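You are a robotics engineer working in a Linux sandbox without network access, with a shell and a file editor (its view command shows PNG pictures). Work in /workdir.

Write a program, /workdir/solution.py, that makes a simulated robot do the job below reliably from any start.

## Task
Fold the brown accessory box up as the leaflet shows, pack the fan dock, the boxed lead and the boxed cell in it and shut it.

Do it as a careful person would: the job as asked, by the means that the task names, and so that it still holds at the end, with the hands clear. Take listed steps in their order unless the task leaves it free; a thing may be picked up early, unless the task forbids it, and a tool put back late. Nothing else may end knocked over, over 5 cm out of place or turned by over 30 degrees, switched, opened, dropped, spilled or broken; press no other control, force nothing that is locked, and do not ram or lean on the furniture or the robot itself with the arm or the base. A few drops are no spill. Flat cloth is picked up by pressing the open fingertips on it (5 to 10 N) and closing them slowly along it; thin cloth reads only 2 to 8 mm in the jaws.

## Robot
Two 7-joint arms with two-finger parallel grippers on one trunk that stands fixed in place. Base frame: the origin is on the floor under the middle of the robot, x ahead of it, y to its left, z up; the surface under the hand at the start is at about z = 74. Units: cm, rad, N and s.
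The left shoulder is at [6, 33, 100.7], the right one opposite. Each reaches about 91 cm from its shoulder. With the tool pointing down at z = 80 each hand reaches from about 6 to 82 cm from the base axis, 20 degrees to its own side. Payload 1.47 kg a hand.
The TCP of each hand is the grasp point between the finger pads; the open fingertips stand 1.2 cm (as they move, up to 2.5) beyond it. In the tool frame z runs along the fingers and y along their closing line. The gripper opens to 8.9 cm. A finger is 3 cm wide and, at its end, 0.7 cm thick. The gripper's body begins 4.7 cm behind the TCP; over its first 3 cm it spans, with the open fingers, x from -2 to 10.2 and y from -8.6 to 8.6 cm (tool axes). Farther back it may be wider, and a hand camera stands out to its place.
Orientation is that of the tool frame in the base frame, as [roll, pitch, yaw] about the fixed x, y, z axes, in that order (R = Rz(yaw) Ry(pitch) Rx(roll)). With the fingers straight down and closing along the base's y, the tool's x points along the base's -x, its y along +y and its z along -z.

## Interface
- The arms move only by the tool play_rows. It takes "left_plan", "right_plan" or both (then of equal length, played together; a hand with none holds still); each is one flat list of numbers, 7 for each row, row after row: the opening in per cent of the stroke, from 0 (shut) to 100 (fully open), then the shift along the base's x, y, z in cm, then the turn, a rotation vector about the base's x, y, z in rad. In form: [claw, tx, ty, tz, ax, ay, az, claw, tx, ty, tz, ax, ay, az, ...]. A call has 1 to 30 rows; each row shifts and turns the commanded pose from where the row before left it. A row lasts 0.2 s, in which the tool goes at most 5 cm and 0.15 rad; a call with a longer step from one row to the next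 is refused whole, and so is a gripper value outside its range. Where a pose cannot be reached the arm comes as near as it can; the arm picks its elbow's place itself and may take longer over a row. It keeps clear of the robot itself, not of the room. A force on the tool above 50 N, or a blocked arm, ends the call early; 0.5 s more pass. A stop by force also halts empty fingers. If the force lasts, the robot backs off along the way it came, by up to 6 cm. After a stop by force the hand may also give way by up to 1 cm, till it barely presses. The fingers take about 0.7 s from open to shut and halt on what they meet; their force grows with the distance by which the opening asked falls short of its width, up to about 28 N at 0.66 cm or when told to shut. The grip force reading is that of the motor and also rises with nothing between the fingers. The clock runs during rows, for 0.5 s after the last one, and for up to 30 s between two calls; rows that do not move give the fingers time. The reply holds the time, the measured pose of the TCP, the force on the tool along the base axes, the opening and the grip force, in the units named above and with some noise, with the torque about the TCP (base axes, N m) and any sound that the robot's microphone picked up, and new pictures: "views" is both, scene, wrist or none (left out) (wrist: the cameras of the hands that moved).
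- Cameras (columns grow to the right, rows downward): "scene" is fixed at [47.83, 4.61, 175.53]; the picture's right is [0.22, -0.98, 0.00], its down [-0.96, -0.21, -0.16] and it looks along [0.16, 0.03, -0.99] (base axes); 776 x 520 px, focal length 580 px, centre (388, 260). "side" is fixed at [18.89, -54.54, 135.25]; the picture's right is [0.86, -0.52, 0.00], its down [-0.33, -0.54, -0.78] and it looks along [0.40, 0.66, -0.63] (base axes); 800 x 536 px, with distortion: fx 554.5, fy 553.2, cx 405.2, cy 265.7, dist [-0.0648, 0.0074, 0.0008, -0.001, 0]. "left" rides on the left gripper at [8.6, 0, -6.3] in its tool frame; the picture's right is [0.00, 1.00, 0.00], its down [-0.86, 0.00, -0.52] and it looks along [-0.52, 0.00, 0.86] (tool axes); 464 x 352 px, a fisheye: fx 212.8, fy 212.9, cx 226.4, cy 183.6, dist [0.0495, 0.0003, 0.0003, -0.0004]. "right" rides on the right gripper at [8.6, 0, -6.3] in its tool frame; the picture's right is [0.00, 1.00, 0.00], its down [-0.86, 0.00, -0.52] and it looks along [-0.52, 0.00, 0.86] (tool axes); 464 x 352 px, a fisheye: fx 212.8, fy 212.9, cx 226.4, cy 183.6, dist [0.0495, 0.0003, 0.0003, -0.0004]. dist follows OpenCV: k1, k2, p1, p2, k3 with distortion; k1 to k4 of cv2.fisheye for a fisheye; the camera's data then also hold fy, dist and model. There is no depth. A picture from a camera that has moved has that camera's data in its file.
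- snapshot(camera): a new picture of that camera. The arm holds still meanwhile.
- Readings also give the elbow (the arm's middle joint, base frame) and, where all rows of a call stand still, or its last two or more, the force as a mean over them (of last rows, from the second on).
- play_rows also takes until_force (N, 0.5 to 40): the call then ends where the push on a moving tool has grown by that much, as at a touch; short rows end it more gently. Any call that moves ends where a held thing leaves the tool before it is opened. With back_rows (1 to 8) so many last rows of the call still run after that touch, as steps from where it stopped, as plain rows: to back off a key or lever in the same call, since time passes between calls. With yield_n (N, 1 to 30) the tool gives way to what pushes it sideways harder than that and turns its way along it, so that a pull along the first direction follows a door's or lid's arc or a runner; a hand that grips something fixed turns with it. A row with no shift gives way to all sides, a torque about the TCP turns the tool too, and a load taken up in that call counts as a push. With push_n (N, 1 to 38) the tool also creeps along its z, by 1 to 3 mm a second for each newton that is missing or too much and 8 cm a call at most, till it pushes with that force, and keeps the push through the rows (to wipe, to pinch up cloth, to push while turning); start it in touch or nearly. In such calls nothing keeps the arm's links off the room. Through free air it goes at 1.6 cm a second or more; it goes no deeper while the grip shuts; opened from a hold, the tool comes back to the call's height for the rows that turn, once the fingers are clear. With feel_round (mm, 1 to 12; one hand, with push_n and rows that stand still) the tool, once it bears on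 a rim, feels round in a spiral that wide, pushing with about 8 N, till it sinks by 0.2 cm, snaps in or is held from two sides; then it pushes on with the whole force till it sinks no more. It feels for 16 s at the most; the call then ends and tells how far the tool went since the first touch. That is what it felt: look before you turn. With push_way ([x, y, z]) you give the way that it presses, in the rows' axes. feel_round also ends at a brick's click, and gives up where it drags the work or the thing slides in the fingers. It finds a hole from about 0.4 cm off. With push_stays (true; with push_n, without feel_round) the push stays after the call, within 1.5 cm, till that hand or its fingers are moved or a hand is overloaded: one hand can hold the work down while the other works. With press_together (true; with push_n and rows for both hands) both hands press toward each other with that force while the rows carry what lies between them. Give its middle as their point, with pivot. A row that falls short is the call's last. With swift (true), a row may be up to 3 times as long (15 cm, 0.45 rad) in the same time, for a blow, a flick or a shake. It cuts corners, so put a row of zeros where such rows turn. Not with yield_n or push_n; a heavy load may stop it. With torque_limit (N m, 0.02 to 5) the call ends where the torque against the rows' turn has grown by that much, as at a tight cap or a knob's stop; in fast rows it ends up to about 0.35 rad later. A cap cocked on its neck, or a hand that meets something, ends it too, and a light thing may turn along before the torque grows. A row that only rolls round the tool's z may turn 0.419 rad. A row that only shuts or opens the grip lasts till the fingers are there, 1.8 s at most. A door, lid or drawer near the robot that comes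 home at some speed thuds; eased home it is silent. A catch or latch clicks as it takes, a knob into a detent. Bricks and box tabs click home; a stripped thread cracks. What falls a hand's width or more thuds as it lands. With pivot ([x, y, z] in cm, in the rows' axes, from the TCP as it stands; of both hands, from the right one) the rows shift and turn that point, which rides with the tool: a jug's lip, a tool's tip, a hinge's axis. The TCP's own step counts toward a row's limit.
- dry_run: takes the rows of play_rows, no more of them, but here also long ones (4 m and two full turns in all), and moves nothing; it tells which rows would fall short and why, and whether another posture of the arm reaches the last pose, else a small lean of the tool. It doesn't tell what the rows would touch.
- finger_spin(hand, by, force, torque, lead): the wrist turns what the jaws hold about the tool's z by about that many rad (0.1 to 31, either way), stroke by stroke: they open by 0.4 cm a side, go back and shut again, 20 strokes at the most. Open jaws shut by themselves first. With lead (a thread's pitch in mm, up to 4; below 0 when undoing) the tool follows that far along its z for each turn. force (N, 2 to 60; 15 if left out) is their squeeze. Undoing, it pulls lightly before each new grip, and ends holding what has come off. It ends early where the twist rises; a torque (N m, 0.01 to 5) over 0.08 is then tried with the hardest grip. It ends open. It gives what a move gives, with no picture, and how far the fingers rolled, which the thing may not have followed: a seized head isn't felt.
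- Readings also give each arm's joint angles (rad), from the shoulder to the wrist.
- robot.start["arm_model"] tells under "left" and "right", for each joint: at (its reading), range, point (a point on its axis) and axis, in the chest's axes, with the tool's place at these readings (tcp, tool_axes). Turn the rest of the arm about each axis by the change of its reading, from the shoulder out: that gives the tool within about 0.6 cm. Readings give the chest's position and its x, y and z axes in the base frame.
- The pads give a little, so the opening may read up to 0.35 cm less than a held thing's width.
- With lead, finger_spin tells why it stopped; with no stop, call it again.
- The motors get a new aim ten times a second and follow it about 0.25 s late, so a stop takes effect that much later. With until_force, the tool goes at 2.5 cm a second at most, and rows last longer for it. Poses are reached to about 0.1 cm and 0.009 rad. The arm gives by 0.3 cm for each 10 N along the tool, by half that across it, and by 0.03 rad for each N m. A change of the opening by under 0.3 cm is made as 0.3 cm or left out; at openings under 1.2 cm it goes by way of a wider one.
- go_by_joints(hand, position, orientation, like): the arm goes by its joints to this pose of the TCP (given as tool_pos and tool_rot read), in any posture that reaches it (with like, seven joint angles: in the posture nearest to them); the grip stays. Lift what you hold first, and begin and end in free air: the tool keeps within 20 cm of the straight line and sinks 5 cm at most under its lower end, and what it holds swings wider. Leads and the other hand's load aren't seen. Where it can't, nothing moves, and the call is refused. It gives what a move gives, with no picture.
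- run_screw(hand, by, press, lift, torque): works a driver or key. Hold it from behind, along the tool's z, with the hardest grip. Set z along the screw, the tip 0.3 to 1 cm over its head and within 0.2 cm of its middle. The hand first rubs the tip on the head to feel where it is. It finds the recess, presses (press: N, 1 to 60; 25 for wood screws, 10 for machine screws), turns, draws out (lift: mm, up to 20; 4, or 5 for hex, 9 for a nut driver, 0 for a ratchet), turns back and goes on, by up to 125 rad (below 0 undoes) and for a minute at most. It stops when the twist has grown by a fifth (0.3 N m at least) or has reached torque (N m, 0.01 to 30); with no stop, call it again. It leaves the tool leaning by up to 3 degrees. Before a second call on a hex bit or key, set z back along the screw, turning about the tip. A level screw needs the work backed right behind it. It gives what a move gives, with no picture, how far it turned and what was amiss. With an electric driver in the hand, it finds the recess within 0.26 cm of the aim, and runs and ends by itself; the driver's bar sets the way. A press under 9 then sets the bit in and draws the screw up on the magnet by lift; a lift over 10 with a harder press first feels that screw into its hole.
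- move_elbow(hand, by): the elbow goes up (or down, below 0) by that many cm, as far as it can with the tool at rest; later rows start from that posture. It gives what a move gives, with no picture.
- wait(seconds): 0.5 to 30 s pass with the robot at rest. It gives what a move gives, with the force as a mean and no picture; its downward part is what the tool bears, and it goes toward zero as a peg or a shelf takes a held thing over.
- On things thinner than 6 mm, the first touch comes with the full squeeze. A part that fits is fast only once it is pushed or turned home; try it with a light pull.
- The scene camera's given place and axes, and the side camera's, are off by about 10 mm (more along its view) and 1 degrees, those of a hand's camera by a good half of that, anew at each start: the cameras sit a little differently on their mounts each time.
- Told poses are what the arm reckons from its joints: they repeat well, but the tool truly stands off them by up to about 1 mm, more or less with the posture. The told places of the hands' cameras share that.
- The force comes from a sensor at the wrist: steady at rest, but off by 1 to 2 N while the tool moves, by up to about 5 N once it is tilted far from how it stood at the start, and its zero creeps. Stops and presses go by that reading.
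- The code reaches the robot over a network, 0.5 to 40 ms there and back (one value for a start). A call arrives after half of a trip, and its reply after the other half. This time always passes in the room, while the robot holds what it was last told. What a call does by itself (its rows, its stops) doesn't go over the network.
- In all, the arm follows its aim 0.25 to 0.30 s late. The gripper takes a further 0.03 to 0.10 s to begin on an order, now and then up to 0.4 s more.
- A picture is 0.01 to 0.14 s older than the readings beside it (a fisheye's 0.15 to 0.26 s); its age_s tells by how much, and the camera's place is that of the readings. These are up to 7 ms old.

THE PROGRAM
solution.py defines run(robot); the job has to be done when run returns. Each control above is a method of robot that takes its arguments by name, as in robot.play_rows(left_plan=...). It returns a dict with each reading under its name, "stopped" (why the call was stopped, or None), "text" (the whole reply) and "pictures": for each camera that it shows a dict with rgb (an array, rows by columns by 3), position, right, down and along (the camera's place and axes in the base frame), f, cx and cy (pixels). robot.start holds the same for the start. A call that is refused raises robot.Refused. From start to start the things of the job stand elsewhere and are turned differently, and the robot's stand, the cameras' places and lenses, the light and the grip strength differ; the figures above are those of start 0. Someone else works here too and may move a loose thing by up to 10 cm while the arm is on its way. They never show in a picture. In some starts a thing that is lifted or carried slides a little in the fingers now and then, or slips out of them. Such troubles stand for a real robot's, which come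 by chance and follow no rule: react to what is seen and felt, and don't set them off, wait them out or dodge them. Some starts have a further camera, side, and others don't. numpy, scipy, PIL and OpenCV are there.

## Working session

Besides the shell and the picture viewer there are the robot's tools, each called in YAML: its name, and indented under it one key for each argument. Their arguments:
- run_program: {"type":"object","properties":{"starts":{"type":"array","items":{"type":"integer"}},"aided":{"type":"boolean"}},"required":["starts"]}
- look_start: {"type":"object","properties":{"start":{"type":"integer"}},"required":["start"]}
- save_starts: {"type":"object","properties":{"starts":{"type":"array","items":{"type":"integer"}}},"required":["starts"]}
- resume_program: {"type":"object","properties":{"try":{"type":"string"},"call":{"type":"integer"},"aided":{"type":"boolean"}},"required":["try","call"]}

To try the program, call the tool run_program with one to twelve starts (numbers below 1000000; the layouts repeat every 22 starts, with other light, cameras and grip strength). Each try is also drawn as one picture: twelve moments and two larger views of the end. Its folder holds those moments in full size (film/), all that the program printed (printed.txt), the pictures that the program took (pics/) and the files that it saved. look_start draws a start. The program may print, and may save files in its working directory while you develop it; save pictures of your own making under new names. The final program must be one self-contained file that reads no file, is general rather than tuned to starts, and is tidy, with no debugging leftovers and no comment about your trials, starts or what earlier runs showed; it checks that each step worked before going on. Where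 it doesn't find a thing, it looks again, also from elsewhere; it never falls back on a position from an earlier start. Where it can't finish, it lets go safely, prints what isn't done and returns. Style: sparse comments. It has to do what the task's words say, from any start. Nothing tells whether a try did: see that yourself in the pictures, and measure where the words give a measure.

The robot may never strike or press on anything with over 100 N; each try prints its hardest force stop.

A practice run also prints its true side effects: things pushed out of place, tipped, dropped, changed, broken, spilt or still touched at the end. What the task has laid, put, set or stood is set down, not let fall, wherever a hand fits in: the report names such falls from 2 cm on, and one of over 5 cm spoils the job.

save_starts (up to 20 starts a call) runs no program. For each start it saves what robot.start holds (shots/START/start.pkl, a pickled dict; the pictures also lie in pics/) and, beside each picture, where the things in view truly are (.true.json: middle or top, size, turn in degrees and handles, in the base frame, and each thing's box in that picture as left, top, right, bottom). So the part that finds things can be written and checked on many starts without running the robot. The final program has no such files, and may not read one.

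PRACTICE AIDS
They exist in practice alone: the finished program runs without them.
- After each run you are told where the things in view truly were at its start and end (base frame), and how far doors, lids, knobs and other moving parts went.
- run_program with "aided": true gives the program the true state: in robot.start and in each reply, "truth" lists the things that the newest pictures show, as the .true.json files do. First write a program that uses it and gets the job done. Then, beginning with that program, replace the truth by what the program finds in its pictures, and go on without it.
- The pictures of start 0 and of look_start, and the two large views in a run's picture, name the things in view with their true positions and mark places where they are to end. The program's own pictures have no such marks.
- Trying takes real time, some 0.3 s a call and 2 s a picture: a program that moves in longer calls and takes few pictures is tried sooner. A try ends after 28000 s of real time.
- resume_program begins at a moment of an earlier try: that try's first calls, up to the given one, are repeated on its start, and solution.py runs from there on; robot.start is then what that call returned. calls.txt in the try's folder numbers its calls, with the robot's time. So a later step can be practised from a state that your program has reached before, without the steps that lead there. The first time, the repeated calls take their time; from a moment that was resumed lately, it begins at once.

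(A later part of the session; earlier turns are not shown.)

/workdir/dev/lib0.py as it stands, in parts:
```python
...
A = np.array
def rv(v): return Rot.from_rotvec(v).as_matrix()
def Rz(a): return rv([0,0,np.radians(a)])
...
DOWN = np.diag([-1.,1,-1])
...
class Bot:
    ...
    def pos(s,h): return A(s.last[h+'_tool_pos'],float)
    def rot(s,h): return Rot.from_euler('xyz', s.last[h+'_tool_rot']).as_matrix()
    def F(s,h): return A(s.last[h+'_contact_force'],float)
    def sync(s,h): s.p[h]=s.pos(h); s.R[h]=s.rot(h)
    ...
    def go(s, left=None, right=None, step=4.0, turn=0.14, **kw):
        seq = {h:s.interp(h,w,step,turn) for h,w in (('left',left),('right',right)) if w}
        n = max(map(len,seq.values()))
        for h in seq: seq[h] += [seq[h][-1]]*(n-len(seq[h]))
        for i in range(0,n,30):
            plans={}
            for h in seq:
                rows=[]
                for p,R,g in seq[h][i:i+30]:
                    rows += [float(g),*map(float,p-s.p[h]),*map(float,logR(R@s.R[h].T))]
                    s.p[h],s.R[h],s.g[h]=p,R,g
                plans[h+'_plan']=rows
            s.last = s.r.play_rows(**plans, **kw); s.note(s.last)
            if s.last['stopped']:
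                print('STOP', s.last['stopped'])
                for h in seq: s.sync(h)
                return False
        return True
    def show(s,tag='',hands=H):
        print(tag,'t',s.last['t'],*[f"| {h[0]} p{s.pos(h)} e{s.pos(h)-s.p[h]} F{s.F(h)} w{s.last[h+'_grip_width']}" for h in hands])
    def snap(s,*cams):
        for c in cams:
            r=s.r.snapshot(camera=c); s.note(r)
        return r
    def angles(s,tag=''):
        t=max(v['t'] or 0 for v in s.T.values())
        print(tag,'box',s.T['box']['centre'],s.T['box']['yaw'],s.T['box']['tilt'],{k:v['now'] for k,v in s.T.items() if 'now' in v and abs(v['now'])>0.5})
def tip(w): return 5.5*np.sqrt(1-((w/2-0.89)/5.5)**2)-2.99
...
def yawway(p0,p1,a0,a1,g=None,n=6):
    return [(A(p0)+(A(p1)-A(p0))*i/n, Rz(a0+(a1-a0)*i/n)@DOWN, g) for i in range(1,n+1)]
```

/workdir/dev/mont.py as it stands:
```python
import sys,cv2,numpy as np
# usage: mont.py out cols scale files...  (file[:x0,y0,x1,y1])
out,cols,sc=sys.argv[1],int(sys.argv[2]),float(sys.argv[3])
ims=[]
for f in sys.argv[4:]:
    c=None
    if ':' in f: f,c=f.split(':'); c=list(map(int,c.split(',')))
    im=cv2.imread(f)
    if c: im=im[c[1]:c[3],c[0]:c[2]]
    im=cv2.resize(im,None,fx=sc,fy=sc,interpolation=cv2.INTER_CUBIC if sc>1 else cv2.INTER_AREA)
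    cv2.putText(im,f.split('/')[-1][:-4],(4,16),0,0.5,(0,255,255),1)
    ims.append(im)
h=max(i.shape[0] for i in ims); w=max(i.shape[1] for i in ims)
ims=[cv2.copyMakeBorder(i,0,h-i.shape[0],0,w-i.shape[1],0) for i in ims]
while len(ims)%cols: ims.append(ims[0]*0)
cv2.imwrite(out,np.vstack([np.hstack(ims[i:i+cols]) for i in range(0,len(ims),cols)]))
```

run_program:
  starts: [13]
  aided: true

```text
start 13: the program ran to its end; ended at 29 s after 23 calls; force stops 0; side effects: ac box is still touched; picture: runs/004_start13/film.png
truly, at the start (base frame, cm): brown accessory box middle [52.4, 8.8, 74.1], turned -179.0 degrees; fan dock middle [73.7, 24.1, 75.0], turned -61.0 degrees; brown accessory box inside top [52.4, 8.6, 74.3], turned -179.0 degrees; boxed lead middle [55.5, 40.8, 74.9], turned 156.0 degrees; boxed cell middle [46.1, -42.6, 75.0], turned -155.0 degrees; brown accessory box right lid wing middle [41.6, -12.4, 74.1], turned to 0.0 degrees (shut 90.0, open 0.0); brown accessory box lid middle [52.7, -12.0, 74.1], turned to 0.0 degrees (shut 90.0, open 0.0); brown accessory box lid flap middle [52.9, -21.6, 74.1], turned to 0.0 degrees (shut 90.0, open 0.0); brown accessory box right back ear middle [40.5, -2.0, 74.1], turned to 0.0 degrees (shut 90.0, open 0.0); brown accessory box back wall middle [52.6, -1.9, 74.1], turned to -0.0 degrees (shut 90.0, open 0.0); brown accessory box right front ear middle [40.1, 19.3, 74.1], turned to -0.0 degrees (shut 90.0, open 0.0); brown accessory box left lid wing middle [63.8, -12.1, 74.1], turned to 0.0 degrees (shut 90.0, open 0.0); brown accessory box inner wall middle [52.2, 24.9, 74.1], turned to -0.0 degrees (shut 90.0, open 0.0); brown accessory box wall top middle [52.2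, 22.2, 74.1], turned to -0.0 degrees (shut 90.0, open 0.0); brown accessory box front wall middle [52.3, 19.4, 74.1], turned to -0.0 degrees (shut 90.0, open 0.0); brown accessory box right side middle [40.3, 8.6, 74.1], turned to 0.0 degrees (shut 90.0, open 0.0)
truly, at the end (base frame, cm): brown accessory box middle [52.4, 8.8, 74.1], turned -179.0 degrees; fan dock middle [73.7, 24.1, 75.0], turned -61.0 degrees; brown accessory box inside top [52.4, 8.6, 74.3], turned -179.0 degrees; boxed lead middle [55.5, 40.8, 74.9], turned 156.0 degrees; boxed cell middle [46.1, -42.6, 75.0], turned -155.0 degrees; brown accessory box front wall middle [52.3, 19.4, 74.1], turned to 0.0 degrees (shut 90.0, open 0.0); brown accessory box right side middle [40.3, 8.6, 74.1], turned to 0.0 degrees (shut 90.0, open 0.0); brown accessory box right back ear middle [40.5, -2.0, 74.1], turned to 0.0 degrees (shut 90.0, open 0.0); brown accessory box wall top middle [52.2, 22.2, 74.2], turned to -0.0 degrees (shut 90.0, open 0.0); brown accessory box left side middle [64.5, 8.9, 74.2], turned to 0.0 degrees (shut 90.0, open 0.0); brown accessory box left front ear middle [64.4, 19.7, 74.2], turned to 0.0 degrees (shut 90.0, open 0.0); brown accessory box inner wall middle [52.2, 24.9, 74.2], turned to -0.0 degrees (shut 90.0, open 0.0); brown accessory box back wall middle [52.6, -1.9, 74.1], turned to 0.0 degrees (shut 90.0, open 0.0); brown accessory box right lid wing middle [41.6, -12.4, 74.1], turned to 0.0 degrees (shut 90.0, open 0.0); brown accessory box right front ear middle [40.1, 19.3, 74.1], turned to 0.0 degrees (shut 90.0, open 0.0); brown accessory box left back ear middle [64.7, -1.6, 74.2], turned to 0.0 degrees (shut 90.0, open 0.0)
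truly, parts that move: brown accessory box right lid wing turns from 90 (shut) to 0 (open) degrees: 0 at the start, 0 to 0 on the way, 0 at the end; brown accessory box lid turns from 90 (shut) to 0 (open) degrees: 0 at the start, 0 to 0 on the way, 0 at the end; brown accessory box lid flap turns from 90 (shut) to 0 (open) degrees: 0 at the start, 0 to 0 on the way, 0 at the end; brown accessory box right back ear turns from 90 (shut) to 0 (open) degrees: 0 at the start, 0 to 0 on the way, 0 at the end; brown accessory box back wall turns from 90 (shut) to 0 (open) degrees: -0 at the start, -0 to -0 on the way, 0 at the end; brown accessory box right front ear turns from 90 (shut) to 0 (open) degrees: -0 at the start, -0 to -0 on the way, 0 at the end; brown accessory box left lid wing turns from 90 (shut) to 0 (open) degrees: 0 at the start, 0 to 0 on the way, 0 at the end; brown accessory box inner wall turns from 90 (shut) to 0 (open) degrees: -0 at the start, -0 to -0 on the way, -0 at the end
a t 8.3 | l p[55.98 15.84 89.99] e[-0.02 -0.16 -0.01] F[-0.1  0.3 -0.1] w0.0 | r p[41.82 -1.84 89.99] e[-0.18  0.16 -0.01] F[-0.1 -0.1  0. ] w8.88
[0.387, 0.265, -0.063, 1.906, 0.023, 0.976, 1.885] [1.134, 0.105, -0.428, 2.129, 0.058, 0.92, 2.244]
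STOP stopped in row 11 (left hand): the force on the tool changed by as much as was asked; the commanded pose now lies on the row's line, as far along as the tool got
hold t 12.3 | l p[55.95 13.82 76.73] e[0. 0. 0.] F[-0.3  0.5  1.4] w0.0 | r p[41.82 -1.85 90.02] e[-0.18  0.15  0.02] F[0.2 0.  0. ] w8.88
b t 13.7 | l p[55.96 13.82 76.73] e[0.01 0.   0.  ] F[0.1 0.  0.9] w0.0 | r p[40.94  3.69 77.96] e[-0.22  0.19 -0.01] F[ 0.   0.  -0.1] w8.88
table t 19.3 | l p[55.96 13.82 76.73] e[0.01 0.   0.  ] F[-0.2  0.2  1. ] w0.0 | r p[41.    3.65 75.57] e[-0.16  0.15  0.1 ] F[ 0.1  0.1 -0.2] w8.88
tip [36.83  3.64 73.63]
up t 20.0 | l p[55.96 13.82 76.73] e[0.01 0.   0.  ] F[-0.1  0.2  0.7] w0.0 | r p[40.97  3.64 75.67] e[-0.19  0.14  0.01] F[ 0.1  0.1 -0.1] w8.88
STOP stopped in row 3 (right hand): the force on the tool changed by as much as was asked; the commanded pose now lies on the row's line, as far along as the tool got
edge t 21.1 | l p[55.96 13.82 76.73] e[0.01 0.   0.  ] F[-0.1  0.   0.9] w0.0 | r p[41.06  3.66 75.69] e[0. 0. 0.] F[-0.3  0.  -0.4] w8.88
tip [36.89  3.65 73.75]
 box [52.4, 8.8, 74.1] -179.0 0 {}
3 t 22.1 | l p[55.96 13.82 76.73] e[0.01 0.   0.  ] F[-0.1  0.1  1.1] w0.0 | r p[41.05  3.48 75.93] e[-0.02 -0.02 -0.04] F[ 0.  -0.1 -0.3] w8.88
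 box [52.4, 8.8, 74.1] -179.0 0 {}
6 t 23.0 | l p[55.96 13.82 76.73] e[0.01 0.   0.  ] F[-0.1  0.3  1.1] w0.0 | r p[41.1   3.5  76.28] e[0. 0. 0.] F[ 0.  -0.1 -0.3] w8.88
 box [52.4, 8.8, 74.1] -179.0 0 {}
10 t 24.2 | l p[55.96 13.82 76.73] e[0.01 0.   0.  ] F[0.  0.4 0.8] w0.0 | r p[41.1   3.46 76.69] e[-0.06 -0.04  0.  ] F[ 0.1  0.3 -0.2] w8.88
 box [52.4, 8.8, 74.1] -179.0 0 {}
15 t 25.3 | l p[55.95 13.81 76.73] e[ 0.   -0.01  0.  ] F[-0.1  0.3  0.7] w0.0 | r p[41.25  3.5  77.2 ] e[-0.02  0.    0.01] F[-0.1 -0.1 -0.2] w8.88
 box [52.4, 8.8, 74.1] -179.0 0 {}
25 t 27.0 | l p[55.96 13.82 76.73] e[0.01 0.   0.  ] F[-0.3  0.1  0.9] w0.0 | r p[41.7   3.5  78.12] e[ 0.08  0.   -0.04] F[ 0.2  0.2 -0.2] w8.88
 box [52.4, 8.8, 74.1] -179.0 0 {}
40 t 29.2 | l p[55.96 13.82 76.73] e[0.01 0.   0.  ] F[-0.2  0.2  0.9] w0.0 | r p[42.49  3.52 79.46] e[0.04 0.02 0.  ] F[ 0.   0.  -0.1] w8.88
 box [52.4, 8.8, 74.1] -179.0 0 {}
```

```bash
cd /workdir; cat >> dev/lib0.py <<'E'
def boxframe(b):
    T=b.T; c=A(T['box']['centre'],float); psi=T['box']['yaw']+180.
    psi=(psi+180)%360-180
    b.c=A([c[0],c[1],74.0]); b.psi=psi; b.B=Rz(psi)
def W(b,v): return b.c+b.B@A(v,float)
def Bx(b,p): return b.B.T@(A(p)-b.c)
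E
cat > dev/e2.py <<'E'
def run(robot):
    b=Bot(robot); boxframe(b)
    b.go(left=yawway(b.p['left'],W(b,[3,6,16]),0,270+b.psi,0), right=yawway(b.p['right'],W(b,[-11,-9,16]),0,-270+b.psi,100))
    b.go(left=[(W(b,[3,6,3.3]),)])
    b.go(left=[(W(b,[3,6,2]),)],step=0.2,until_force=4); b.go(left=[(b.p['left']-[0,0,0.3],)]); b.show('hold')
    RR=b.B@rv([0,-np.radians(10),0])@Rz(90)@DOWN   # lean toward -x
    s=np.sign(-(b.B.T@RR)[0,1]); off=A([0,s*4.435,tip(8.87)])
    def at(x,z,R=RR): return (W(b,[x,-5,z])-R@off,R,100)
    def tp(): return Bx(b,b.pos('right')+b.rot('right')@off)
    def sh(t): print(t,'tip',tp(),'F',b.B.T@b.F('right'),'FL',b.B.T@b.F('left'))
    b.go(right=[at(-15.3,1)]); sh('b')
    b.go(right=[at(-15.3,-0.5)],step=0.1,until_force=3); sh('table')
    z0=tp()[2]+0.02
    b.go(right=[at(-15.3,z0)]); sh('up')
    b.go(right=[at(-14,z0)],step=0.08,until_force=3); sh('edge')
    xe=tp()[0]; xh=-9.65; L=xh-xe
    b.go(right=[at(xe+0.06,z0)]); sh('press')
    b.snap('right','side'); b.angles()
    for a in (3,6,10,15,25,40):
        x=xh-(L-0.1)*np.cos(np.radians(a)); z=z0+L*np.sin(np.radians(a))
        b.go(right=[at(x,z)],step=0.2); sh(str(a)); b.snap('right'); b.angles()
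    b.snap('side')
E
cat dev/lib0.py dev/e2.py > solution.py
```

```text
(no output)
```

run_program:
  starts: [12]
  aided: true

```text
start 12: the program ran to its end; ended at 29 s after 25 calls; force stops 0; side effects: ac box is still touched; picture: runs/005_start12/film.png
truly, at the start (base frame, cm): brown accessory box middle [62.7, 8.6, 74.1], turned -171.0 degrees; fan dock middle [74.4, 31.8, 75.0], turned 18.0 degrees; brown accessory box inside top [62.8, 8.4, 74.3], turned -171.0 degrees; boxed lead middle [57.5, 45.1, 74.9], turned 125.0 degrees; boxed cell middle [74.3, -31.0, 75.0], turned 99.0 degrees; brown accessory box right front ear middle [49.1, 17.3, 74.1], turned to -0.0 degrees (shut 90.0, open 0.0); brown accessory box right back ear middle [52.4, -3.7, 74.1], turned to 0.0 degrees (shut 90.0, open 0.0); brown accessory box right side middle [50.8, 6.7, 74.1], turned to 0.0 degrees (shut 90.0, open 0.0); brown accessory box right lid wing middle [55.0, -13.9, 74.1], turned to 0.0 degrees (shut 90.0, open 0.0); brown accessory box inner wall middle [60.2, 24.6, 74.1], turned to -0.0 degrees (shut 90.0, open 0.0); brown accessory box wall top middle [60.6, 21.9, 74.1], turned to -0.0 degrees (shut 90.0, open 0.0); brown accessory box front wall middle [61.1, 19.1, 74.1], turned to -0.0 degrees (shut 90.0, open 0.0); brown accessory box back wall middle [64.4, -1.9, 74.1], turned to -0.0 degrees (shut 90.0, open 0.0); brown accessory box lid middle [66.0, -11.9, 74.1], turned to 0.0 degrees (shut 90.0, open 0.0)
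truly, at the end (base frame, cm): brown accessory box middle [62.7, 8.6, 74.1], turned -171.0 degrees; fan dock middle [74.4, 31.8, 75.0], turned 18.0 degrees; brown accessory box inside top [62.8, 8.4, 74.3], turned -171.0 degrees; boxed lead middle [57.5, 45.1, 74.9], turned 125.0 degrees; boxed cell middle [74.3, -31.0, 75.0], turned 99.0 degrees; brown accessory box front wall middle [61.1, 19.1, 74.2], turned to 0.0 degrees (shut 90.0, open 0.0); brown accessory box right side middle [50.8, 6.7, 74.1], turned to 0.0 degrees (shut 90.0, open 0.0); brown accessory box right back ear middle [52.4, -3.7, 74.1], turned to 0.0 degrees (shut 90.0, open 0.0); brown accessory box wall top middle [60.7, 21.9, 74.2], turned to -0.0 degrees (shut 90.0, open 0.0); brown accessory box left front ear middle [73.0, 21.1, 74.2], turned to 0.0 degrees (shut 90.0, open 0.0); brown accessory box left side middle [74.7, 10.5, 74.2], turned to 0.0 degrees (shut 90.0, open 0.0); brown accessory box inner wall middle [60.2, 24.6, 74.2], turned to -0.0 degrees (shut 90.0, open 0.0); brown accessory box back wall middle [64.4, -1.9, 74.1], turned to 0.0 degrees (shut 90.0, open 0.0); brown accessory box right front ear middle [49.1, 17.3, 74.2], turned to 0.0 degrees (shut 90.0, open 0.0); brown accessory box right lid wing middle [55.0, -13.9, 74.1], turned to 0.0 degrees (shut 90.0, open 0.0); brown accessory box left back ear middle [76.3, 0.0, 74.2], turned to 0.0 degrees (shut 90.0, open 0.0)
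truly, parts that move: brown accessory box right front ear turns from 90 (shut) to 0 (open) degrees: -0 at the start, -0 to -0 on the way, 0 at the end; brown accessory box right back ear turns from 90 (shut) to 0 (open) degrees: 0 at the start, 0 to 0 on the way, 0 at the end; brown accessory box right side turns from 90 (shut) to 0 (open) degrees: 0 at the start, 0 to 0 on the way, 0 at the end; brown accessory box right lid wing turns from 90 (shut) to 0 (open) degrees: 0 at the start, 0 to 0 on the way, 0 at the end; brown accessory box inner wall turns from 90 (shut) to 0 (open) degrees: -0 at the start, -0 to -0 on the way, -0 at the end; brown accessory box wall top turns from 90 (shut) to 0 (open) degrees: -0 at the start, -0 to -0 on the way, -0 at the end; brown accessory box front wall turns from 90 (shut) to 0 (open) degrees: -0 at the start, -0 to -0 on the way, 0 at the end; brown accessory box back wall turns from 90 (shut) to 0 (open) degrees: -0 at the start, -0 to -0 on the way, 0 at the end
STOP stopped in row 5 (left hand): the force on the tool changed by as much as was asked; the commanded pose now lies on the row's line, as far along as the tool got
hold t 12.3 | l p[64.82 14.83 76.74] e[0.01 0.   0.29] F[-2.7  0.2  5. ] w0.0 | r p[53.2  -2.02 90.07] e[-0.04 -0.01  0.07] F[-0.2  0.1  0. ] w8.89
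b tip [-15.38  -5.04   1.12] F [-0.08  0.11 -0.1 ] FL [-2.57  0.41  5.3 ]
STOP stopped in row 14 (right hand): the force on the tool changed by as much as was asked; the commanded pose now lies on the row's line, as far along as the tool got
table tip [-15.32  -5.02   0.08] F [-0.09 -0.59  0.4 ] FL [-0.33 -0.15  0.6 ]
up tip [-15.29  -4.99   0.08] F [-1.19  0.19  2.  ] FL [ 0.08 -0.11  0.3 ]
STOP stopped in row 4 (right hand): the force on the tool changed by as much as was asked; the commanded pose now lies on the row's line, as far along as the tool got
edge tip [-15.11  -5.18   0.09] F [ 0.06 -0.92  0.7 ] FL [-0.43 -0.13  0.4 ]
press tip [-15.11  -4.95   0.07] F [-0.11 -0.69  0.1 ] FL [-0.24 -0.27  0.3 ]
 box [62.7, 8.6, 74.1] -171.0 0 {}
3 tip [-14.99  -4.88   0.3 ] F [-0.18 -0.48 -0.1 ] FL [-0.4   0.06  0.1 ]
 box [62.7, 8.6, 74.1] -171.0 0 {}
6 tip [-15.02  -4.84   0.56] F [-0.05 -0.3   0.3 ] FL [-0.31 -0.05  0.3 ]
 box [62.7, 8.6, 74.1] -171.0 0 {}
10 tip [-14.98  -4.82   0.97] F [-0.09 -0.59  0.  ] FL [-0.31 -0.05  0.3 ]
 box [62.7, 8.6, 74.1] -171.0 0 {}
15 tip [-14.9   -4.82   1.52] F [ 0.04 -0.41 -0.1 ] FL [-0.11 -0.08  0.1 ]
 box [62.7, 8.6, 74.1] -171.0 0 {}
25 tip [-14.59  -4.85   2.35] F [-0.08 -0.49 -0.1 ] FL [-0.16 -0.38 -0.1 ]
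 box [62.7, 8.6, 74.1] -171.0 0 {}
40 tip [-13.85  -4.9    3.59] F [-0.18 -0.48  0.  ] FL [-0.3   0.05  0.2 ]
 box [62.7, 8.6, 74.1] -171.0 0 {}
```

```bash
cd /workdir; cat > dev/e2.py <<'E'
def run(robot):
    b=Bot(robot); boxframe(b)
    b.go(left=yawway(b.p['left'],W(b,[3,6,16]),0,270+b.psi,0), right=yawway(b.p['right'],W(b,[-11,-9,16]),0,-270+b.psi,100))
    b.go(left=[(W(b,[3,6,3.0]),)])
    b.go(left=[(None,)]*6,push_n=15,push_stays=True); b.show('hold'); print(b.last['text'][:300])
    RR=b.B@rv([0,-np.radians(10),0])@Rz(90)@DOWN   # lean toward -x
    s=np.sign(-(b.B.T@RR)[0,1]); off=A([0,s*4.435,tip(8.87)])
    def at(x,z,R=RR): return (W(b,[x,-5,z])-R@off,R,100)
    def tp(): return Bx(b,b.pos('right')+b.rot('right')@off)
    def sh(t): print(t,'tip',tp(),'F',b.B.T@b.F('right'),'FL',b.B.T@b.F('left'))
    b.go(right=[at(-15.3,1)]); sh('b')
    b.go(right=[at(-15.3,-0.5)],step=0.1,until_force=3); sh('table')
    z0=tp()[2]+0.04
    b.go(right=[at(-15.3,z0)]); sh('up')
    for x in (-14.8,-14.6,-14.4,-14.2):
        b.go(right=[at(x,z0)],step=0.1); sh(x)
    xh=-9.65; L=xh+14.2
    b.snap('right','side'); b.angles()
    for a in (3,6,10,15,25,40):
        x=xh-L*np.cos(np.radians(a)); z=z0+L*np.sin(np.radians(a))
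        b.go(right=[at(x,z)],step=0.2); sh(str(a)); b.snap('right'); b.angles()
    b.snap('side')
E
cat dev/lib0.py dev/e2.py > solution.py
```

```text
(no output)
```

run_program:
  starts: [12]
  aided: true

```text
start 12: the program ran to its end; ended at 28 s after 26 calls; force stops 0; side effects: ac box is still touched; picture: runs/006_start12/film.png
truly, at the start (base frame, cm): brown accessory box middle [62.7, 8.6, 74.1], turned -171.0 degrees; fan dock middle [74.4, 31.8, 75.0], turned 18.0 degrees; brown accessory box inside top [62.8, 8.4, 74.3], turned -171.0 degrees; boxed lead middle [57.5, 45.1, 74.9], turned 125.0 degrees; boxed cell middle [74.3, -31.0, 75.0], turned 99.0 degrees; brown accessory box right front ear middle [49.1, 17.3, 74.1], turned to -0.0 degrees (shut 90.0, open 0.0); brown accessory box right back ear middle [52.4, -3.7, 74.1], turned to 0.0 degrees (shut 90.0, open 0.0); brown accessory box right side middle [50.8, 6.7, 74.1], turned to 0.0 degrees (shut 90.0, open 0.0); brown accessory box right lid wing middle [55.0, -13.9, 74.1], turned to 0.0 degrees (shut 90.0, open 0.0); brown accessory box inner wall middle [60.2, 24.6, 74.1], turned to -0.0 degrees (shut 90.0, open 0.0); brown accessory box wall top middle [60.6, 21.9, 74.1], turned to -0.0 degrees (shut 90.0, open 0.0); brown accessory box front wall middle [61.1, 19.1, 74.1], turned to -0.0 degrees (shut 90.0, open 0.0); brown accessory box back wall middle [64.4, -1.9, 74.1], turned to -0.0 degrees (shut 90.0, open 0.0); brown accessory box lid middle [66.0, -11.9, 74.1], turned to 0.0 degrees (shut 90.0, open 0.0)
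truly, at the end (base frame, cm): brown accessory box middle [62.8, 8.6, 74.1], turned -171.0 degrees; fan dock middle [74.4, 31.8, 75.0], turned 18.0 degrees; brown accessory box inside top [62.8, 8.4, 74.3], turned -171.0 degrees; boxed lead middle [57.5, 45.1, 74.9], turned 125.0 degrees; boxed cell middle [74.3, -31.0, 75.0], turned 99.0 degrees; brown accessory box front wall middle [61.1, 19.1, 74.1], turned to 0.0 degrees (shut 90.0, open 0.0); brown accessory box right side middle [50.8, 6.7, 74.1], turned to 0.0 degrees (shut 90.0, open 0.0); brown accessory box right back ear middle [52.5, -3.7, 74.2], turned to 0.0 degrees (shut 90.0, open 0.0); brown accessory box wall top middle [60.7, 21.9, 74.2], turned to -0.0 degrees (shut 90.0, open 0.0); brown accessory box left front ear middle [73.1, 21.1, 74.2], turned to 0.0 degrees (shut 90.0, open 0.0); brown accessory box left side middle [74.7, 10.5, 74.1], turned to 0.0 degrees (shut 90.0, open 0.0); brown accessory box inner wall middle [60.3, 24.6, 74.2], turned to -0.0 degrees (shut 90.0, open 0.0); brown accessory box back wall middle [64.4, -1.9, 74.1], turned to 0.0 degrees (shut 90.0, open 0.0); brown accessory box right front ear middle [49.2, 17.4, 74.2], turned to 0.0 degrees (shut 90.0, open 0.0); brown accessory box right lid wing middle [55.1, -13.9, 74.2], turned to -0.0 degrees (shut 90.0, open 0.0); brown accessory box lid middle [66.0, -11.9, 74.2], turned to -0.0 degrees (shut 90.0, open 0.0)
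truly, parts that move: brown accessory box right front ear turns from 90 (shut) to 0 (open) degrees: -0 at the start, -0 to -0 on the way, 0 at the end; brown accessory box right back ear turns from 90 (shut) to 0 (open) degrees: 0 at the start, 0 to 0 on the way, 0 at the end; brown accessory box right side turns from 90 (shut) to 0 (open) degrees: 0 at the start, 0 to 0 on the way, 0 at the end; brown accessory box right lid wing turns from 90 (shut) to 0 (open) degrees: 0 at the start, 0 to 0 on the way, -0 at the end; brown accessory box inner wall turns from 90 (shut) to 0 (open) degrees: -0 at the start, -0 to -0 on the way, -0 at the end; brown accessory box wall top turns from 90 (shut) to 0 (open) degrees: -0 at the start, -0 to -0 on the way, -0 at the end; brown accessory box front wall turns from 90 (shut) to 0 (open) degrees: -0 at the start, -0 to -0 on the way, 0 at the end; brown accessory box back wall turns from 90 (shut) to 0 (open) degrees: -0 at the start, -0 to -0 on the way, 0 at the end
hold t 11.5 | l p[64.87 14.84 76.73] e[ 0.15 -0.16 -0.27] F[-6.8  1.1 14.9] w0.0 | r p[53.18 -2.02 90.09] e[-0.06 -0.01  0.09] F[-0.2  0.1 -0.1] w8.89
t: 11.5
left_tool_pos: [64.87, 14.84, 76.73]
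left_tool_rot: [3.136, 0.0, 1.731]
left_contact_force: [-6.8, 1.1, 14.9]
left_mean force: [-5.99, 0.82, 12.66]
left_still pressing with: 15
left_torque: [0.11, 0.15, 0.0]
left_grip_width: 0.0
left_finger_force: 22.0
left_joint angles: [0.899, 0.937, -0.80
b tip [-15.33  -5.02   1.11] F [-0.04 -0.9   0.2 ] FL [-6.48  1.94 14.8 ]
STOP stopped in row 13 (right hand): the force on the tool changed by as much as was asked; the commanded pose now lies on the row's line, as far along as the tool got
table tip [-15.39  -4.94   0.09] F [-0.18 -0.48  0.1 ] FL [-6.08  1.87 14.7 ]
up tip [-15.29  -5.08   0.1 ] F [-0.16 -0.38  0.  ] FL [-6.15  2.09 14.8 ]
-14.8 tip [-14.79  -5.08   0.15] F [ 0.04 -0.41  0.  ] FL [-6.23  1.59 14.8 ]
-14.6 tip [-14.61  -5.02   0.1 ] F [-0.15 -0.28  0.  ] FL [-5.98  1.86 14.2 ]
-14.4 tip [-14.36  -5.05   0.24] F [-1.14 -0.83  2.6 ] FL [-5.5   1.68 14.4 ]
-14.2 tip [-14.25  -5.01   0.3 ] F [-1.55 -0.87  3.2 ] FL [-5.72  1.61 14.4 ]
 box [62.8, 8.6, 74.1] -171.0 0 {}
3 tip [-14.19  -5.07   0.32] F [-0.03 -0.2   0.4 ] FL [-5.52  1.58 14.2 ]
 box [62.8, 8.6, 74.1] -171.0 0 {}
6 tip [-14.15  -5.06   0.59] F [-0.09 -0.59  0.2 ] FL [-5.6  1.7 14.4]
 box [62.8, 8.6, 74.1] -171.0 0 {}
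10 tip [-14.15  -5.05   0.91] F [-0.18 -0.48  0.  ] FL [-5.6  1.7 14.2]
 box [62.8, 8.6, 74.1] -171.0 0 {}
15 tip [-14.02  -5.     1.28] F [-0.31 -0.66  0.1 ] FL [-5.62  1.6  14.3 ]
 box [62.8, 8.6, 74.1] -171.0 0 {}
25 tip [-13.74  -5.04   2.09] F [ 0.12 -0.53  0.1 ] FL [-5.49  1.78 14.3 ]
 box [62.8, 8.6, 74.1] -171.0 0 {}
40 tip [-13.09  -5.01   3.02] F [-0.24 -0.27 -0.2 ] FL [-5.24  1.44 14.5 ]
 box [62.8, 8.6, 74.1] -171.0 0 {}
```

```bash
cd /workdir; cat > dev/e3.py <<'E'
def run(robot):
    b=Bot(robot); boxframe(b)
    b.go(left=yawway(b.p['left'],W(b,[3,6,16]),0,270+b.psi,0), right=yawway(b.p['right'],W(b,[-11,-9,16]),0,-270+b.psi,100))
    b.go(left=[(W(b,[3,6,3.0]),)])
    b.go(left=[(None,)]*6,push_n=20,push_stays=True)
    def trial(name,RR,off,g):
        print('==',name)
        def at(x,z): return (W(b,[x,-5,z])-RR@off,RR,g)
        def tp(): return Bx(b,b.pos('right')+b.rot('right')@off)
        def sh(t): print('  ',t,tp()[[0,2]],(b.B.T@b.F('right'))[[0,2]],end='')
        b.go(right=[at(-15.3,3)]); b.go(right=[at(-15.3,0.7)])
        b.go(right=[at(-15.3,-0.5)],step=0.1,until_force=3); sh('table')
        z0=tp()[2]-0.1
        for x in (-14.7,-14.45,-14.2):
            b.go(right=[at(x,z0)],step=0.1); sh(x)
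        xh=-9.65; L=xh+14.2
        print()
        for a in (5,10,18):
            x=xh-L*np.cos(np.radians(a)); z=z0+L*np.sin(np.radians(a))
            b.go(right=[at(x,z)],step=0.15); sh(str(a))
        print(); b.snap('right'); b.angles()
        b.go(right=[at(-15.5,z),at(-15.5,5)])
    def lean(a): return b.B@rv([0,-np.radians(a),0])
    R=lean(3)@Rz(90)@DOWN; s=np.sign(-(b.B.T@R)[0,1])
    trial('open 3',R,A([0,s*4.435,tip(8.87)]),100)
    trial('closed y 0',lean(0)@Rz(90)@DOWN,A([0,-s*0.7,tip(0)]),0)
    trial('closed y -10',lean(-10)@Rz(90)@DOWN,A([0,-s*0.7,tip(0)]),0)
    trial('closed x 0',lean(0)@Rz(180)@DOWN,A([1.5,0,tip(0)]),0) if False else None
    b.go(right=[(W(b,[-17,-5,9]),b.B@Rz(90)@DOWN),(None,b.B@Rz(180)@DOWN),(None,b.B@Rz(270)@DOWN),(None,b.B@Rz(0)@DOWN)])
    trial('closed x 0',lean(0)@DOWN,A([-1.5,0,tip(0)]),0)
E
cat dev/lib0.py dev/e3.py | sed "s/print('STOP', s.last\['stopped'\])/s.why=s.last['stopped']; 'as much as was asked' in s.why or print('STOP',s.why)/" > solution.py; sed -i "s/print('STOP', s.last\['stopped'\])/s.why=s.last['stopped']; 'as much as was asked' in s.why or print('STOP',s.why)/" dev/lib0.py
```

```text
(no output)
```

run_program:
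  starts: [12]
  aided: true

```text
start 12: the program ran to its end; ended at 77 s after 50 calls; force stops 0; side effects: ac box is still touched; picture: runs/007_start12/film.png
truly, at the start (base frame, cm): brown accessory box middle [62.7, 8.6, 74.1], turned -171.0 degrees; fan dock middle [74.4, 31.8, 75.0], turned 18.0 degrees; brown accessory box inside top [62.8, 8.4, 74.3], turned -171.0 degrees; boxed lead middle [57.5, 45.1, 74.9], turned 125.0 degrees; boxed cell middle [74.3, -31.0, 75.0], turned 99.0 degrees; brown accessory box right front ear middle [49.1, 17.3, 74.1], turned to -0.0 degrees (shut 90.0, open 0.0); brown accessory box right back ear middle [52.4, -3.7, 74.1], turned to 0.0 degrees (shut 90.0, open 0.0); brown accessory box right side middle [50.8, 6.7, 74.1], turned to 0.0 degrees (shut 90.0, open 0.0); brown accessory box right lid wing middle [55.0, -13.9, 74.1], turned to 0.0 degrees (shut 90.0, open 0.0); brown accessory box inner wall middle [60.2, 24.6, 74.1], turned to -0.0 degrees (shut 90.0, open 0.0); brown accessory box wall top middle [60.6, 21.9, 74.1], turned to -0.0 degrees (shut 90.0, open 0.0); brown accessory box front wall middle [61.1, 19.1, 74.1], turned to -0.0 degrees (shut 90.0, open 0.0); brown accessory box back wall middle [64.4, -1.9, 74.1], turned to -0.0 degrees (shut 90.0, open 0.0); brown accessory box lid middle [66.0, -11.9, 74.1], turned to 0.0 degrees (shut 90.0, open 0.0)
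truly, at the end (base frame, cm): brown accessory box middle [63.0, 8.6, 74.1], turned -171.0 degrees; fan dock middle [74.4, 31.8, 75.0], turned 18.0 degrees; brown accessory box inside top [63.0, 8.4, 74.3], turned -171.0 degrees; boxed lead middle [57.5, 45.1, 74.9], turned 125.0 degrees; boxed cell middle [74.3, -31.0, 75.0], turned 99.0 degrees; brown accessory box front wall middle [61.3, 19.1, 74.1], turned to 0.0 degrees (shut 90.0, open 0.0); brown accessory box wall top middle [60.8, 21.8, 74.2], turned to -0.0 degrees (shut 90.0, open 0.0); brown accessory box right side middle [51.0, 6.6, 74.2], turned to 1.3 degrees (shut 90.0, open 0.0); brown accessory box right back ear middle [52.7, -3.8, 74.2], turned to -0.0 degrees (shut 90.0, open 0.0); brown accessory box left front ear middle [73.2, 21.1, 74.2], turned to 0.0 degrees (shut 90.0, open 0.0); brown accessory box left side middle [74.9, 10.5, 74.1], turned to 0.0 degrees (shut 90.0, open 0.0); brown accessory box inner wall middle [60.4, 24.5, 74.2], turned to -0.0 degrees (shut 90.0, open 0.0); brown accessory box right front ear middle [49.3, 17.2, 74.2], turned to 0.0 degrees (shut 90.0, open 0.0); brown accessory box back wall middle [64.7, -1.9, 74.1], turned to 0.0 degrees (shut 90.0, open 0.0); brown accessory box right lid wing middle [55.4, -14.0, 74.2], turned to -0.0 degrees (shut 90.0, open 0.0); brown accessory box left back ear middle [76.6, 0.1, 74.2], turned to 0.0 degrees (shut 90.0, open 0.0)
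truly, parts that move: brown accessory box right front ear turns from 90 (shut) to 0 (open) degrees: -0 at the start, -0 to -0 on the way, 0 at the end; brown accessory box right back ear turns from 90 (shut) to 0 (open) degrees: 0 at the start, 0 to 0 on the way, -0 at the end; brown accessory box right side turns from 90 (shut) to 0 (open) degrees: 0 at the start, 0 to 5.8 on the way, 1.3 at the end; brown accessory box right lid wing turns from 90 (shut) to 0 (open) degrees: 0 at the start, 0 to 0 on the way, -0 at the end; brown accessory box inner wall turns from 90 (shut) to 0 (open) degrees: -0 at the start, -0 to -0 on the way, -0 at the end; brown accessory box wall top turns from 90 (shut) to 0 (open) degrees: -0 at the start, -0 to -0 on the way, -0 at the end; brown accessory box front wall turns from 90 (shut) to 0 (open) degrees: -0 at the start, -0 to -0 on the way, 0 at the end; brown accessory box back wall turns from 90 (shut) to 0 (open) degrees: -0 at the start, -0 to -0 on the way, 0 at the end
== open 3
   table [-15.46   0.02] [-0.11  0.1 ]   -14.7 [-14.73   0.01] [-1.81  2.6 ]   -14.45 [-14.5    0.02] [-2.54  2.4 ]   -14.2 [-14.48   0.01] [-6.14  3.7 ]
   5 [-14.45   0.1 ] [-4.24 -0.4 ]   10 [-14.41   0.43] [-3.83 -1.5 ]   18 [-13.94   1.31] [-0.15 -0.1 ]
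 box [62.9, 8.6, 74.1] -171.0 0 {}
== closed y 0
   table [-15.23  -0.01] [0. 0.]   -14.7 [-14.79  -0.05] [-3.43  4.9 ]   -14.45 [-14.43  -0.03] [-1.38  2.2 ]   -14.2 [-14.33  -0.05] [-2.4  2.9]
   5 [-14.29   0.11] [-2.68 -0.8 ]   10 [-14.12   0.64] [-0.11  0.  ]   18 [-13.92   1.23] [ 0.03 -0.1 ]
 box [62.9, 8.6, 74.1] -171.0 0 {'right side': 0.9}
== closed y -10
   table [-15.35  -0.06] [-0.13 -0.3 ]   -14.7 [-14.71  -0.07] [-1.82  2.2 ]   -14.45 [-14.47  -0.09] [-1.69  2.1 ]   -14.2 [-14.35  -0.07] [-4.47  3.9 ]
   5 [-14.33   0.12] [-2.49 -1.3 ]   10 [-14.27   0.45] [-3.64 -1.7 ]   18 [-13.93   1.2 ] [-0.02 -0.1 ]
 box [62.9, 8.6, 74.1] -171.0 0 {}
== closed x 0
   table [-15.23  -0.04] [ 0.2 -0.1]   -14.7 [-14.79  -0.04] [-1.97  2.8 ]   -14.45 [-14.52  -0.05] [-3.71  5.1 ]   -14.2 [-14.35  -0.03] [-3.93  3.2 ]
   5 [-14.31   0.04] [-2.62 -0.9 ]   10 [-14.16   0.64] [ 0.  -0.1]   18 [-14.06   1.16] [ 0.13 -0.2 ]
 box [63.0, 8.6, 74.1] -171.0 0 {'right side': 1.3}
```

```bash
cd /workdir; cat > dev/e4.py <<'E'
def run(robot):
    b=Bot(robot); boxframe(b)
    b.go(left=yawway(b.p['left'],W(b,[6,5,16]),0,270+b.psi,0), right=yawway(b.p['right'],W(b,[-14,-4,16]),0,-270+b.psi,0))
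    b.go(left=[(W(b,[6,4,3.0]),)])
    b.go(left=[(None,)]*6,push_n=20,push_stays=True)
    RR=b.B@Rz(90)@DOWN; s=np.sign(-(b.B.T@RR)[0,1]); off=A([0,-s*0.7,tip(0)]); Y=0
    def at(x,z): return (W(b,[x,Y,z])-RR@off,RR,0)
    def tp(): return Bx(b,b.pos('right')+b.rot('right')@off)
    def sh(t): print('  ',t,tp()[[0,2]],(b.B.T@b.F('right'))[[0,2]],end='')
    def ang(t=''):
        b.snap('right'); print(' ',t,b.T['right side']['now'],b.T['right side']['t'],b.T['box']['centre'],end='')
    b.go(right=[at(-15.3,3)]); b.go(right=[at(-15.3,0.7)])
    b.go(right=[at(-15.3,-0.5)],step=0.1,until_force=3); sh('table')
    z0=tp()[2]
    b.go(right=[at(-14.6,z0)],step=0.15); sh('near')
    way=list(b.B@[1,0,0])
    b.go(right=[(None,)]*5,push_n=8,push_way=way); sh('push'); b.sync('right')
    xh=-9.65; L=xh-tp()[0]; x0=tp()[0]
    p0=b.p['right'].copy()
    b.go(right=[(p0+b.B@[L*(1-np.cos(a)),0,L*np.sin(a)],) for a in np.radians(np.arange(2,36,2))],push_n=8,push_way=way); sh('arc'); b.sync('right'); ang('held'); print()
    b.go(right=[at(-16,tp()[2])]); ang('free'); robot.wait(seconds=10); ang('10s'); print()
    for a in (50,70,90,105,120,135):
        cur=b.T['right side']['now']
        def pt(a,r=3.8): a=np.radians(a); return at(xh-r*np.cos(a)-0.15*np.sin(a),0.15+r*np.sin(a)-0.15*np.cos(a))
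        if a<=90:
            # face of the finger pushes the free edge
            z=1.5 if a<90 else 3.5
            b.go(right=[at(-15.5,z)]); b.go(right=[at(xh-4.9*np.cos(np.radians(a))-0.15,z)],step=0.4)
        else:
            b.go(right=[at(-12,3.8),pt(90)]+[pt(k) for k in range(95,a+1,5)],step=0.4)
        sh(a); ang('held')
        b.go(right=[at(tp()[0]-2,tp()[2]+0.5),at(-15.5,4)],step=1); ang('free'); robot.wait(seconds=10); ang('10s'); print()
    robot.wait(seconds=30); ang('40s'); robot.wait(seconds=30); ang('70s')
E
cat dev/lib0.py dev/e4.py > solution.py
```

```text
(no output)
```

run_program:
  starts: [12]
  aided: true

```text
start 12: the program ran to its end; ended at 204 s after 59 calls; force stops 1, the hardest at 50 N; side effects: ac box is still touched; picture: runs/008_start12/film.png
truly, at the start (base frame, cm): brown accessory box middle [62.7, 8.6, 74.1], turned -171.0 degrees; fan dock middle [74.4, 31.8, 75.0], turned 18.0 degrees; brown accessory box inside top [62.8, 8.4, 74.3], turned -171.0 degrees; boxed lead middle [57.5, 45.1, 74.9], turned 125.0 degrees; boxed cell middle [74.3, -31.0, 75.0], turned 99.0 degrees; brown accessory box right front ear middle [49.1, 17.3, 74.1], turned to -0.0 degrees (shut 90.0, open 0.0); brown accessory box right back ear middle [52.4, -3.7, 74.1], turned to 0.0 degrees (shut 90.0, open 0.0); brown accessory box right side middle [50.8, 6.7, 74.1], turned to 0.0 degrees (shut 90.0, open 0.0); brown accessory box right lid wing middle [55.0, -13.9, 74.1], turned to 0.0 degrees (shut 90.0, open 0.0); brown accessory box inner wall middle [60.2, 24.6, 74.1], turned to -0.0 degrees (shut 90.0, open 0.0); brown accessory box wall top middle [60.6, 21.9, 74.1], turned to -0.0 degrees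 (shut 90.0, open 0.0); brown accessory box front wall middle [61.1, 19.1, 74.1], turned to -0.0 degrees (shut 90.0, open 0.0); brown accessory box back wall middle [64.4, -1.9, 74.1], turned to -0.0 degrees (shut 90.0, open 0.0); brown accessory box lid middle [66.0, -11.9, 74.1], turned to 0.0 degrees (shut 90.0, open 0.0)
truly, at the end (base frame, cm): brown accessory box middle [68.2, 9.1, 74.1], turned -174.0 degrees; fan dock middle [74.4, 31.8, 75.0], turned 18.0 degrees; brown accessory box inside top [68.2, 8.9, 74.3], turned -174.0 degrees; boxed lead middle [57.5, 45.1, 74.9], turned 125.0 degrees; boxed cell middle [74.3, -31.0, 75.0], turned 99.0 degrees; brown accessory box front wall middle [67.1, 19.7, 74.1], turned to 0.0 degrees (shut 90.0, open 0.0); brown accessory box wall top middle [66.8, 22.5, 74.1], turned to 0.0 degrees (shut 90.0, open 0.0); brown accessory box right side middle [56.2, 7.8, 74.2], turned to 0.0 degrees (shut 90.0, open 0.0); brown accessory box inner wall middle [66.5, 25.2, 74.1], turned to -0.0 degrees (shut 90.0, open 0.0); brown accessory box left side middle [80.3, 10.4, 74.2], turned to 0.0 degrees (shut 90.0, open 0.0); brown accessory box left front ear middle [79.1, 21.1, 74.2], turned to 0.0 degrees (shut 90.0, open 0.0); brown accessory box right back ear middle [57.3, -2.7, 74.2], turned to 0.3 degrees (shut 90.0, open 0.0); brown accessory box right front ear middle [55.0, 18.5, 74.2], turned to 0.1 degrees (shut 90.0, open 0.0); brown accessory box back wall middle [69.4, -1.5, 74.1], turned to 0.0 degrees (shut 90.0, open 0.0); brown accessory box left back ear middle [81.4, -0.1, 74.2], turned to 0.3 degrees (shut 90.0, open 0.0); brown accessory box right lid wing middle [59.5, -13.0, 74.2], turned to 0.0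 degrees (shut 90.0, open 0.0)
truly, parts that move: brown accessory box right front ear turns from 90 (shut) to 0 (open) degrees: -0 at the start, -0 to 0.1 on the way, 0.1 at the end; brown accessory box right back ear turns from 90 (shut) to 0 (open) degrees: 0 at the start, 0 to 0.3 on the way, 0.3 at the end; brown accessory box right side turns from 90 (shut) to 0 (open) degrees: 0 at the start, 0 to 0.1 on the way, 0 at the end; brown accessory box right lid wing turns from 90 (shut) to 0 (open) degrees: 0 at the start, 0 to 0 on the way, 0 at the end; brown accessory box inner wall turns from 90 (shut) to 0 (open) degrees: -0 at the start, -0 to -0 on the way, -0 at the end; brown accessory box wall top turns from 90 (shut) to 0 (open) degrees: -0 at the start, -0 to -0 on the way, 0 at the end; brown accessory box front wall turns from 90 (shut) to 0 (open) degrees: -0 at the start, -0 to -0 on the way, 0 at the end; brown accessory box back wall turns from 90 (shut) to 0 (open) degrees: -0 at the start, -0 to -0 on the way, 0 at the end
   table [-13.71   8.04] [-0.1  0. ]   near [-13.2   15.38] [-0.17 -0.1 ]   push [-11.51  15.38] [0.11 0.  ]   arc [-7.7  15.96] [-0.18 -0.2 ]  held 0.0 None [62.8, 8.6, 74.1]
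  free 0.0 None [62.8, 8.6, 74.1]  10s 0.0 None [62.8, 8.6, 74.1]
   50 [-8.45  1.56] [0.11 0.  ]  held 0.0 None [62.9, 8.6, 74.1]  free 0.0 None [62.9, 8.6, 74.1]  10s 0.0 None [62.9, 8.6, 74.1]
STOP stopped in row 1 (right hand): the force on the tool passed its limit at 50 N (the readings are from after the stop); the commanded pose is now the measured one
   70 [-11.35   1.35] [0.33 0.  ]  held 0.1 None [62.9, 8.6, 74.1]  free 0.1 None [62.9, 8.6, 74.1]  10s 0.1 None [62.9, 8.6, 74.1]
   90 [-8.81  0.84] [ 0.  -0.1]  held 0.1 None [62.9, 8.6, 74.1]  free -0.0 None [62.9, 8.6, 74.1]  10s -0.0 None [62.9, 8.6, 74.1]
   105 [-8.87  0.27] [-0.93  2.3 ]  held 0.0 None [62.9, 8.6, 74.1]  free -0.0 None [62.9, 8.6, 74.2]  10s -0.0 None [62.9, 8.6, 74.1]
   120 [-9.02 -0.02] [-4.83  3.1 ]  held 0.0 None [68.2, 9.1, 74.2]  free 0.0 None [68.2, 9.1, 74.2]  10s 0.0 None [68.2, 9.1, 74.2]
   135 [-9.03 -0.04] [-7.19  7.1 ]  held -0.0 None [68.2, 9.1, 74.1]  free 0.0 None [68.2, 9.1, 74.1]  10s 0.0 None [68.2, 9.1, 74.1]
  40s 0.0 None [68.2, 9.1, 74.1]  70s 0.0 None [68.2, 9.1, 74.1]
```

```bash
cd /workdir; head -20 runs/008_start12/calls.txt; ls runs/008_start12/film; python3 dev/mont.py tmp/a.png 2 1 $(ls runs/008_start12/film/* | sed -n '2,3p')
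```

```text
1 6.6 s play_rows
2 8.3 s play_rows
3 9.7 s play_rows
4 11.4 s play_rows
5 12.3 s play_rows
6 13.2 s play_rows
7 16.1 s play_rows
8 22.6 s play_rows
9 28.8 s play_rows
10 30.3 s play_rows
11 35.4 s play_rows
12 35.4 s snapshot
13 36.4 s play_rows
14 36.4 s snapshot
15 46.9 s wait
16 46.9 s snapshot
17 48.3 s play_rows
18 50.1 s play_rows
19 50.1 s snapshot
20 50.8 s play_rows
00_0s.png
01_12s.png
02_23s.png
03_35s.png
04_61s.png
05_81s.png
06_92s.png
07_108s.png
08_125s.png
09_143s.png
10_173s.png
11_204s.png
```

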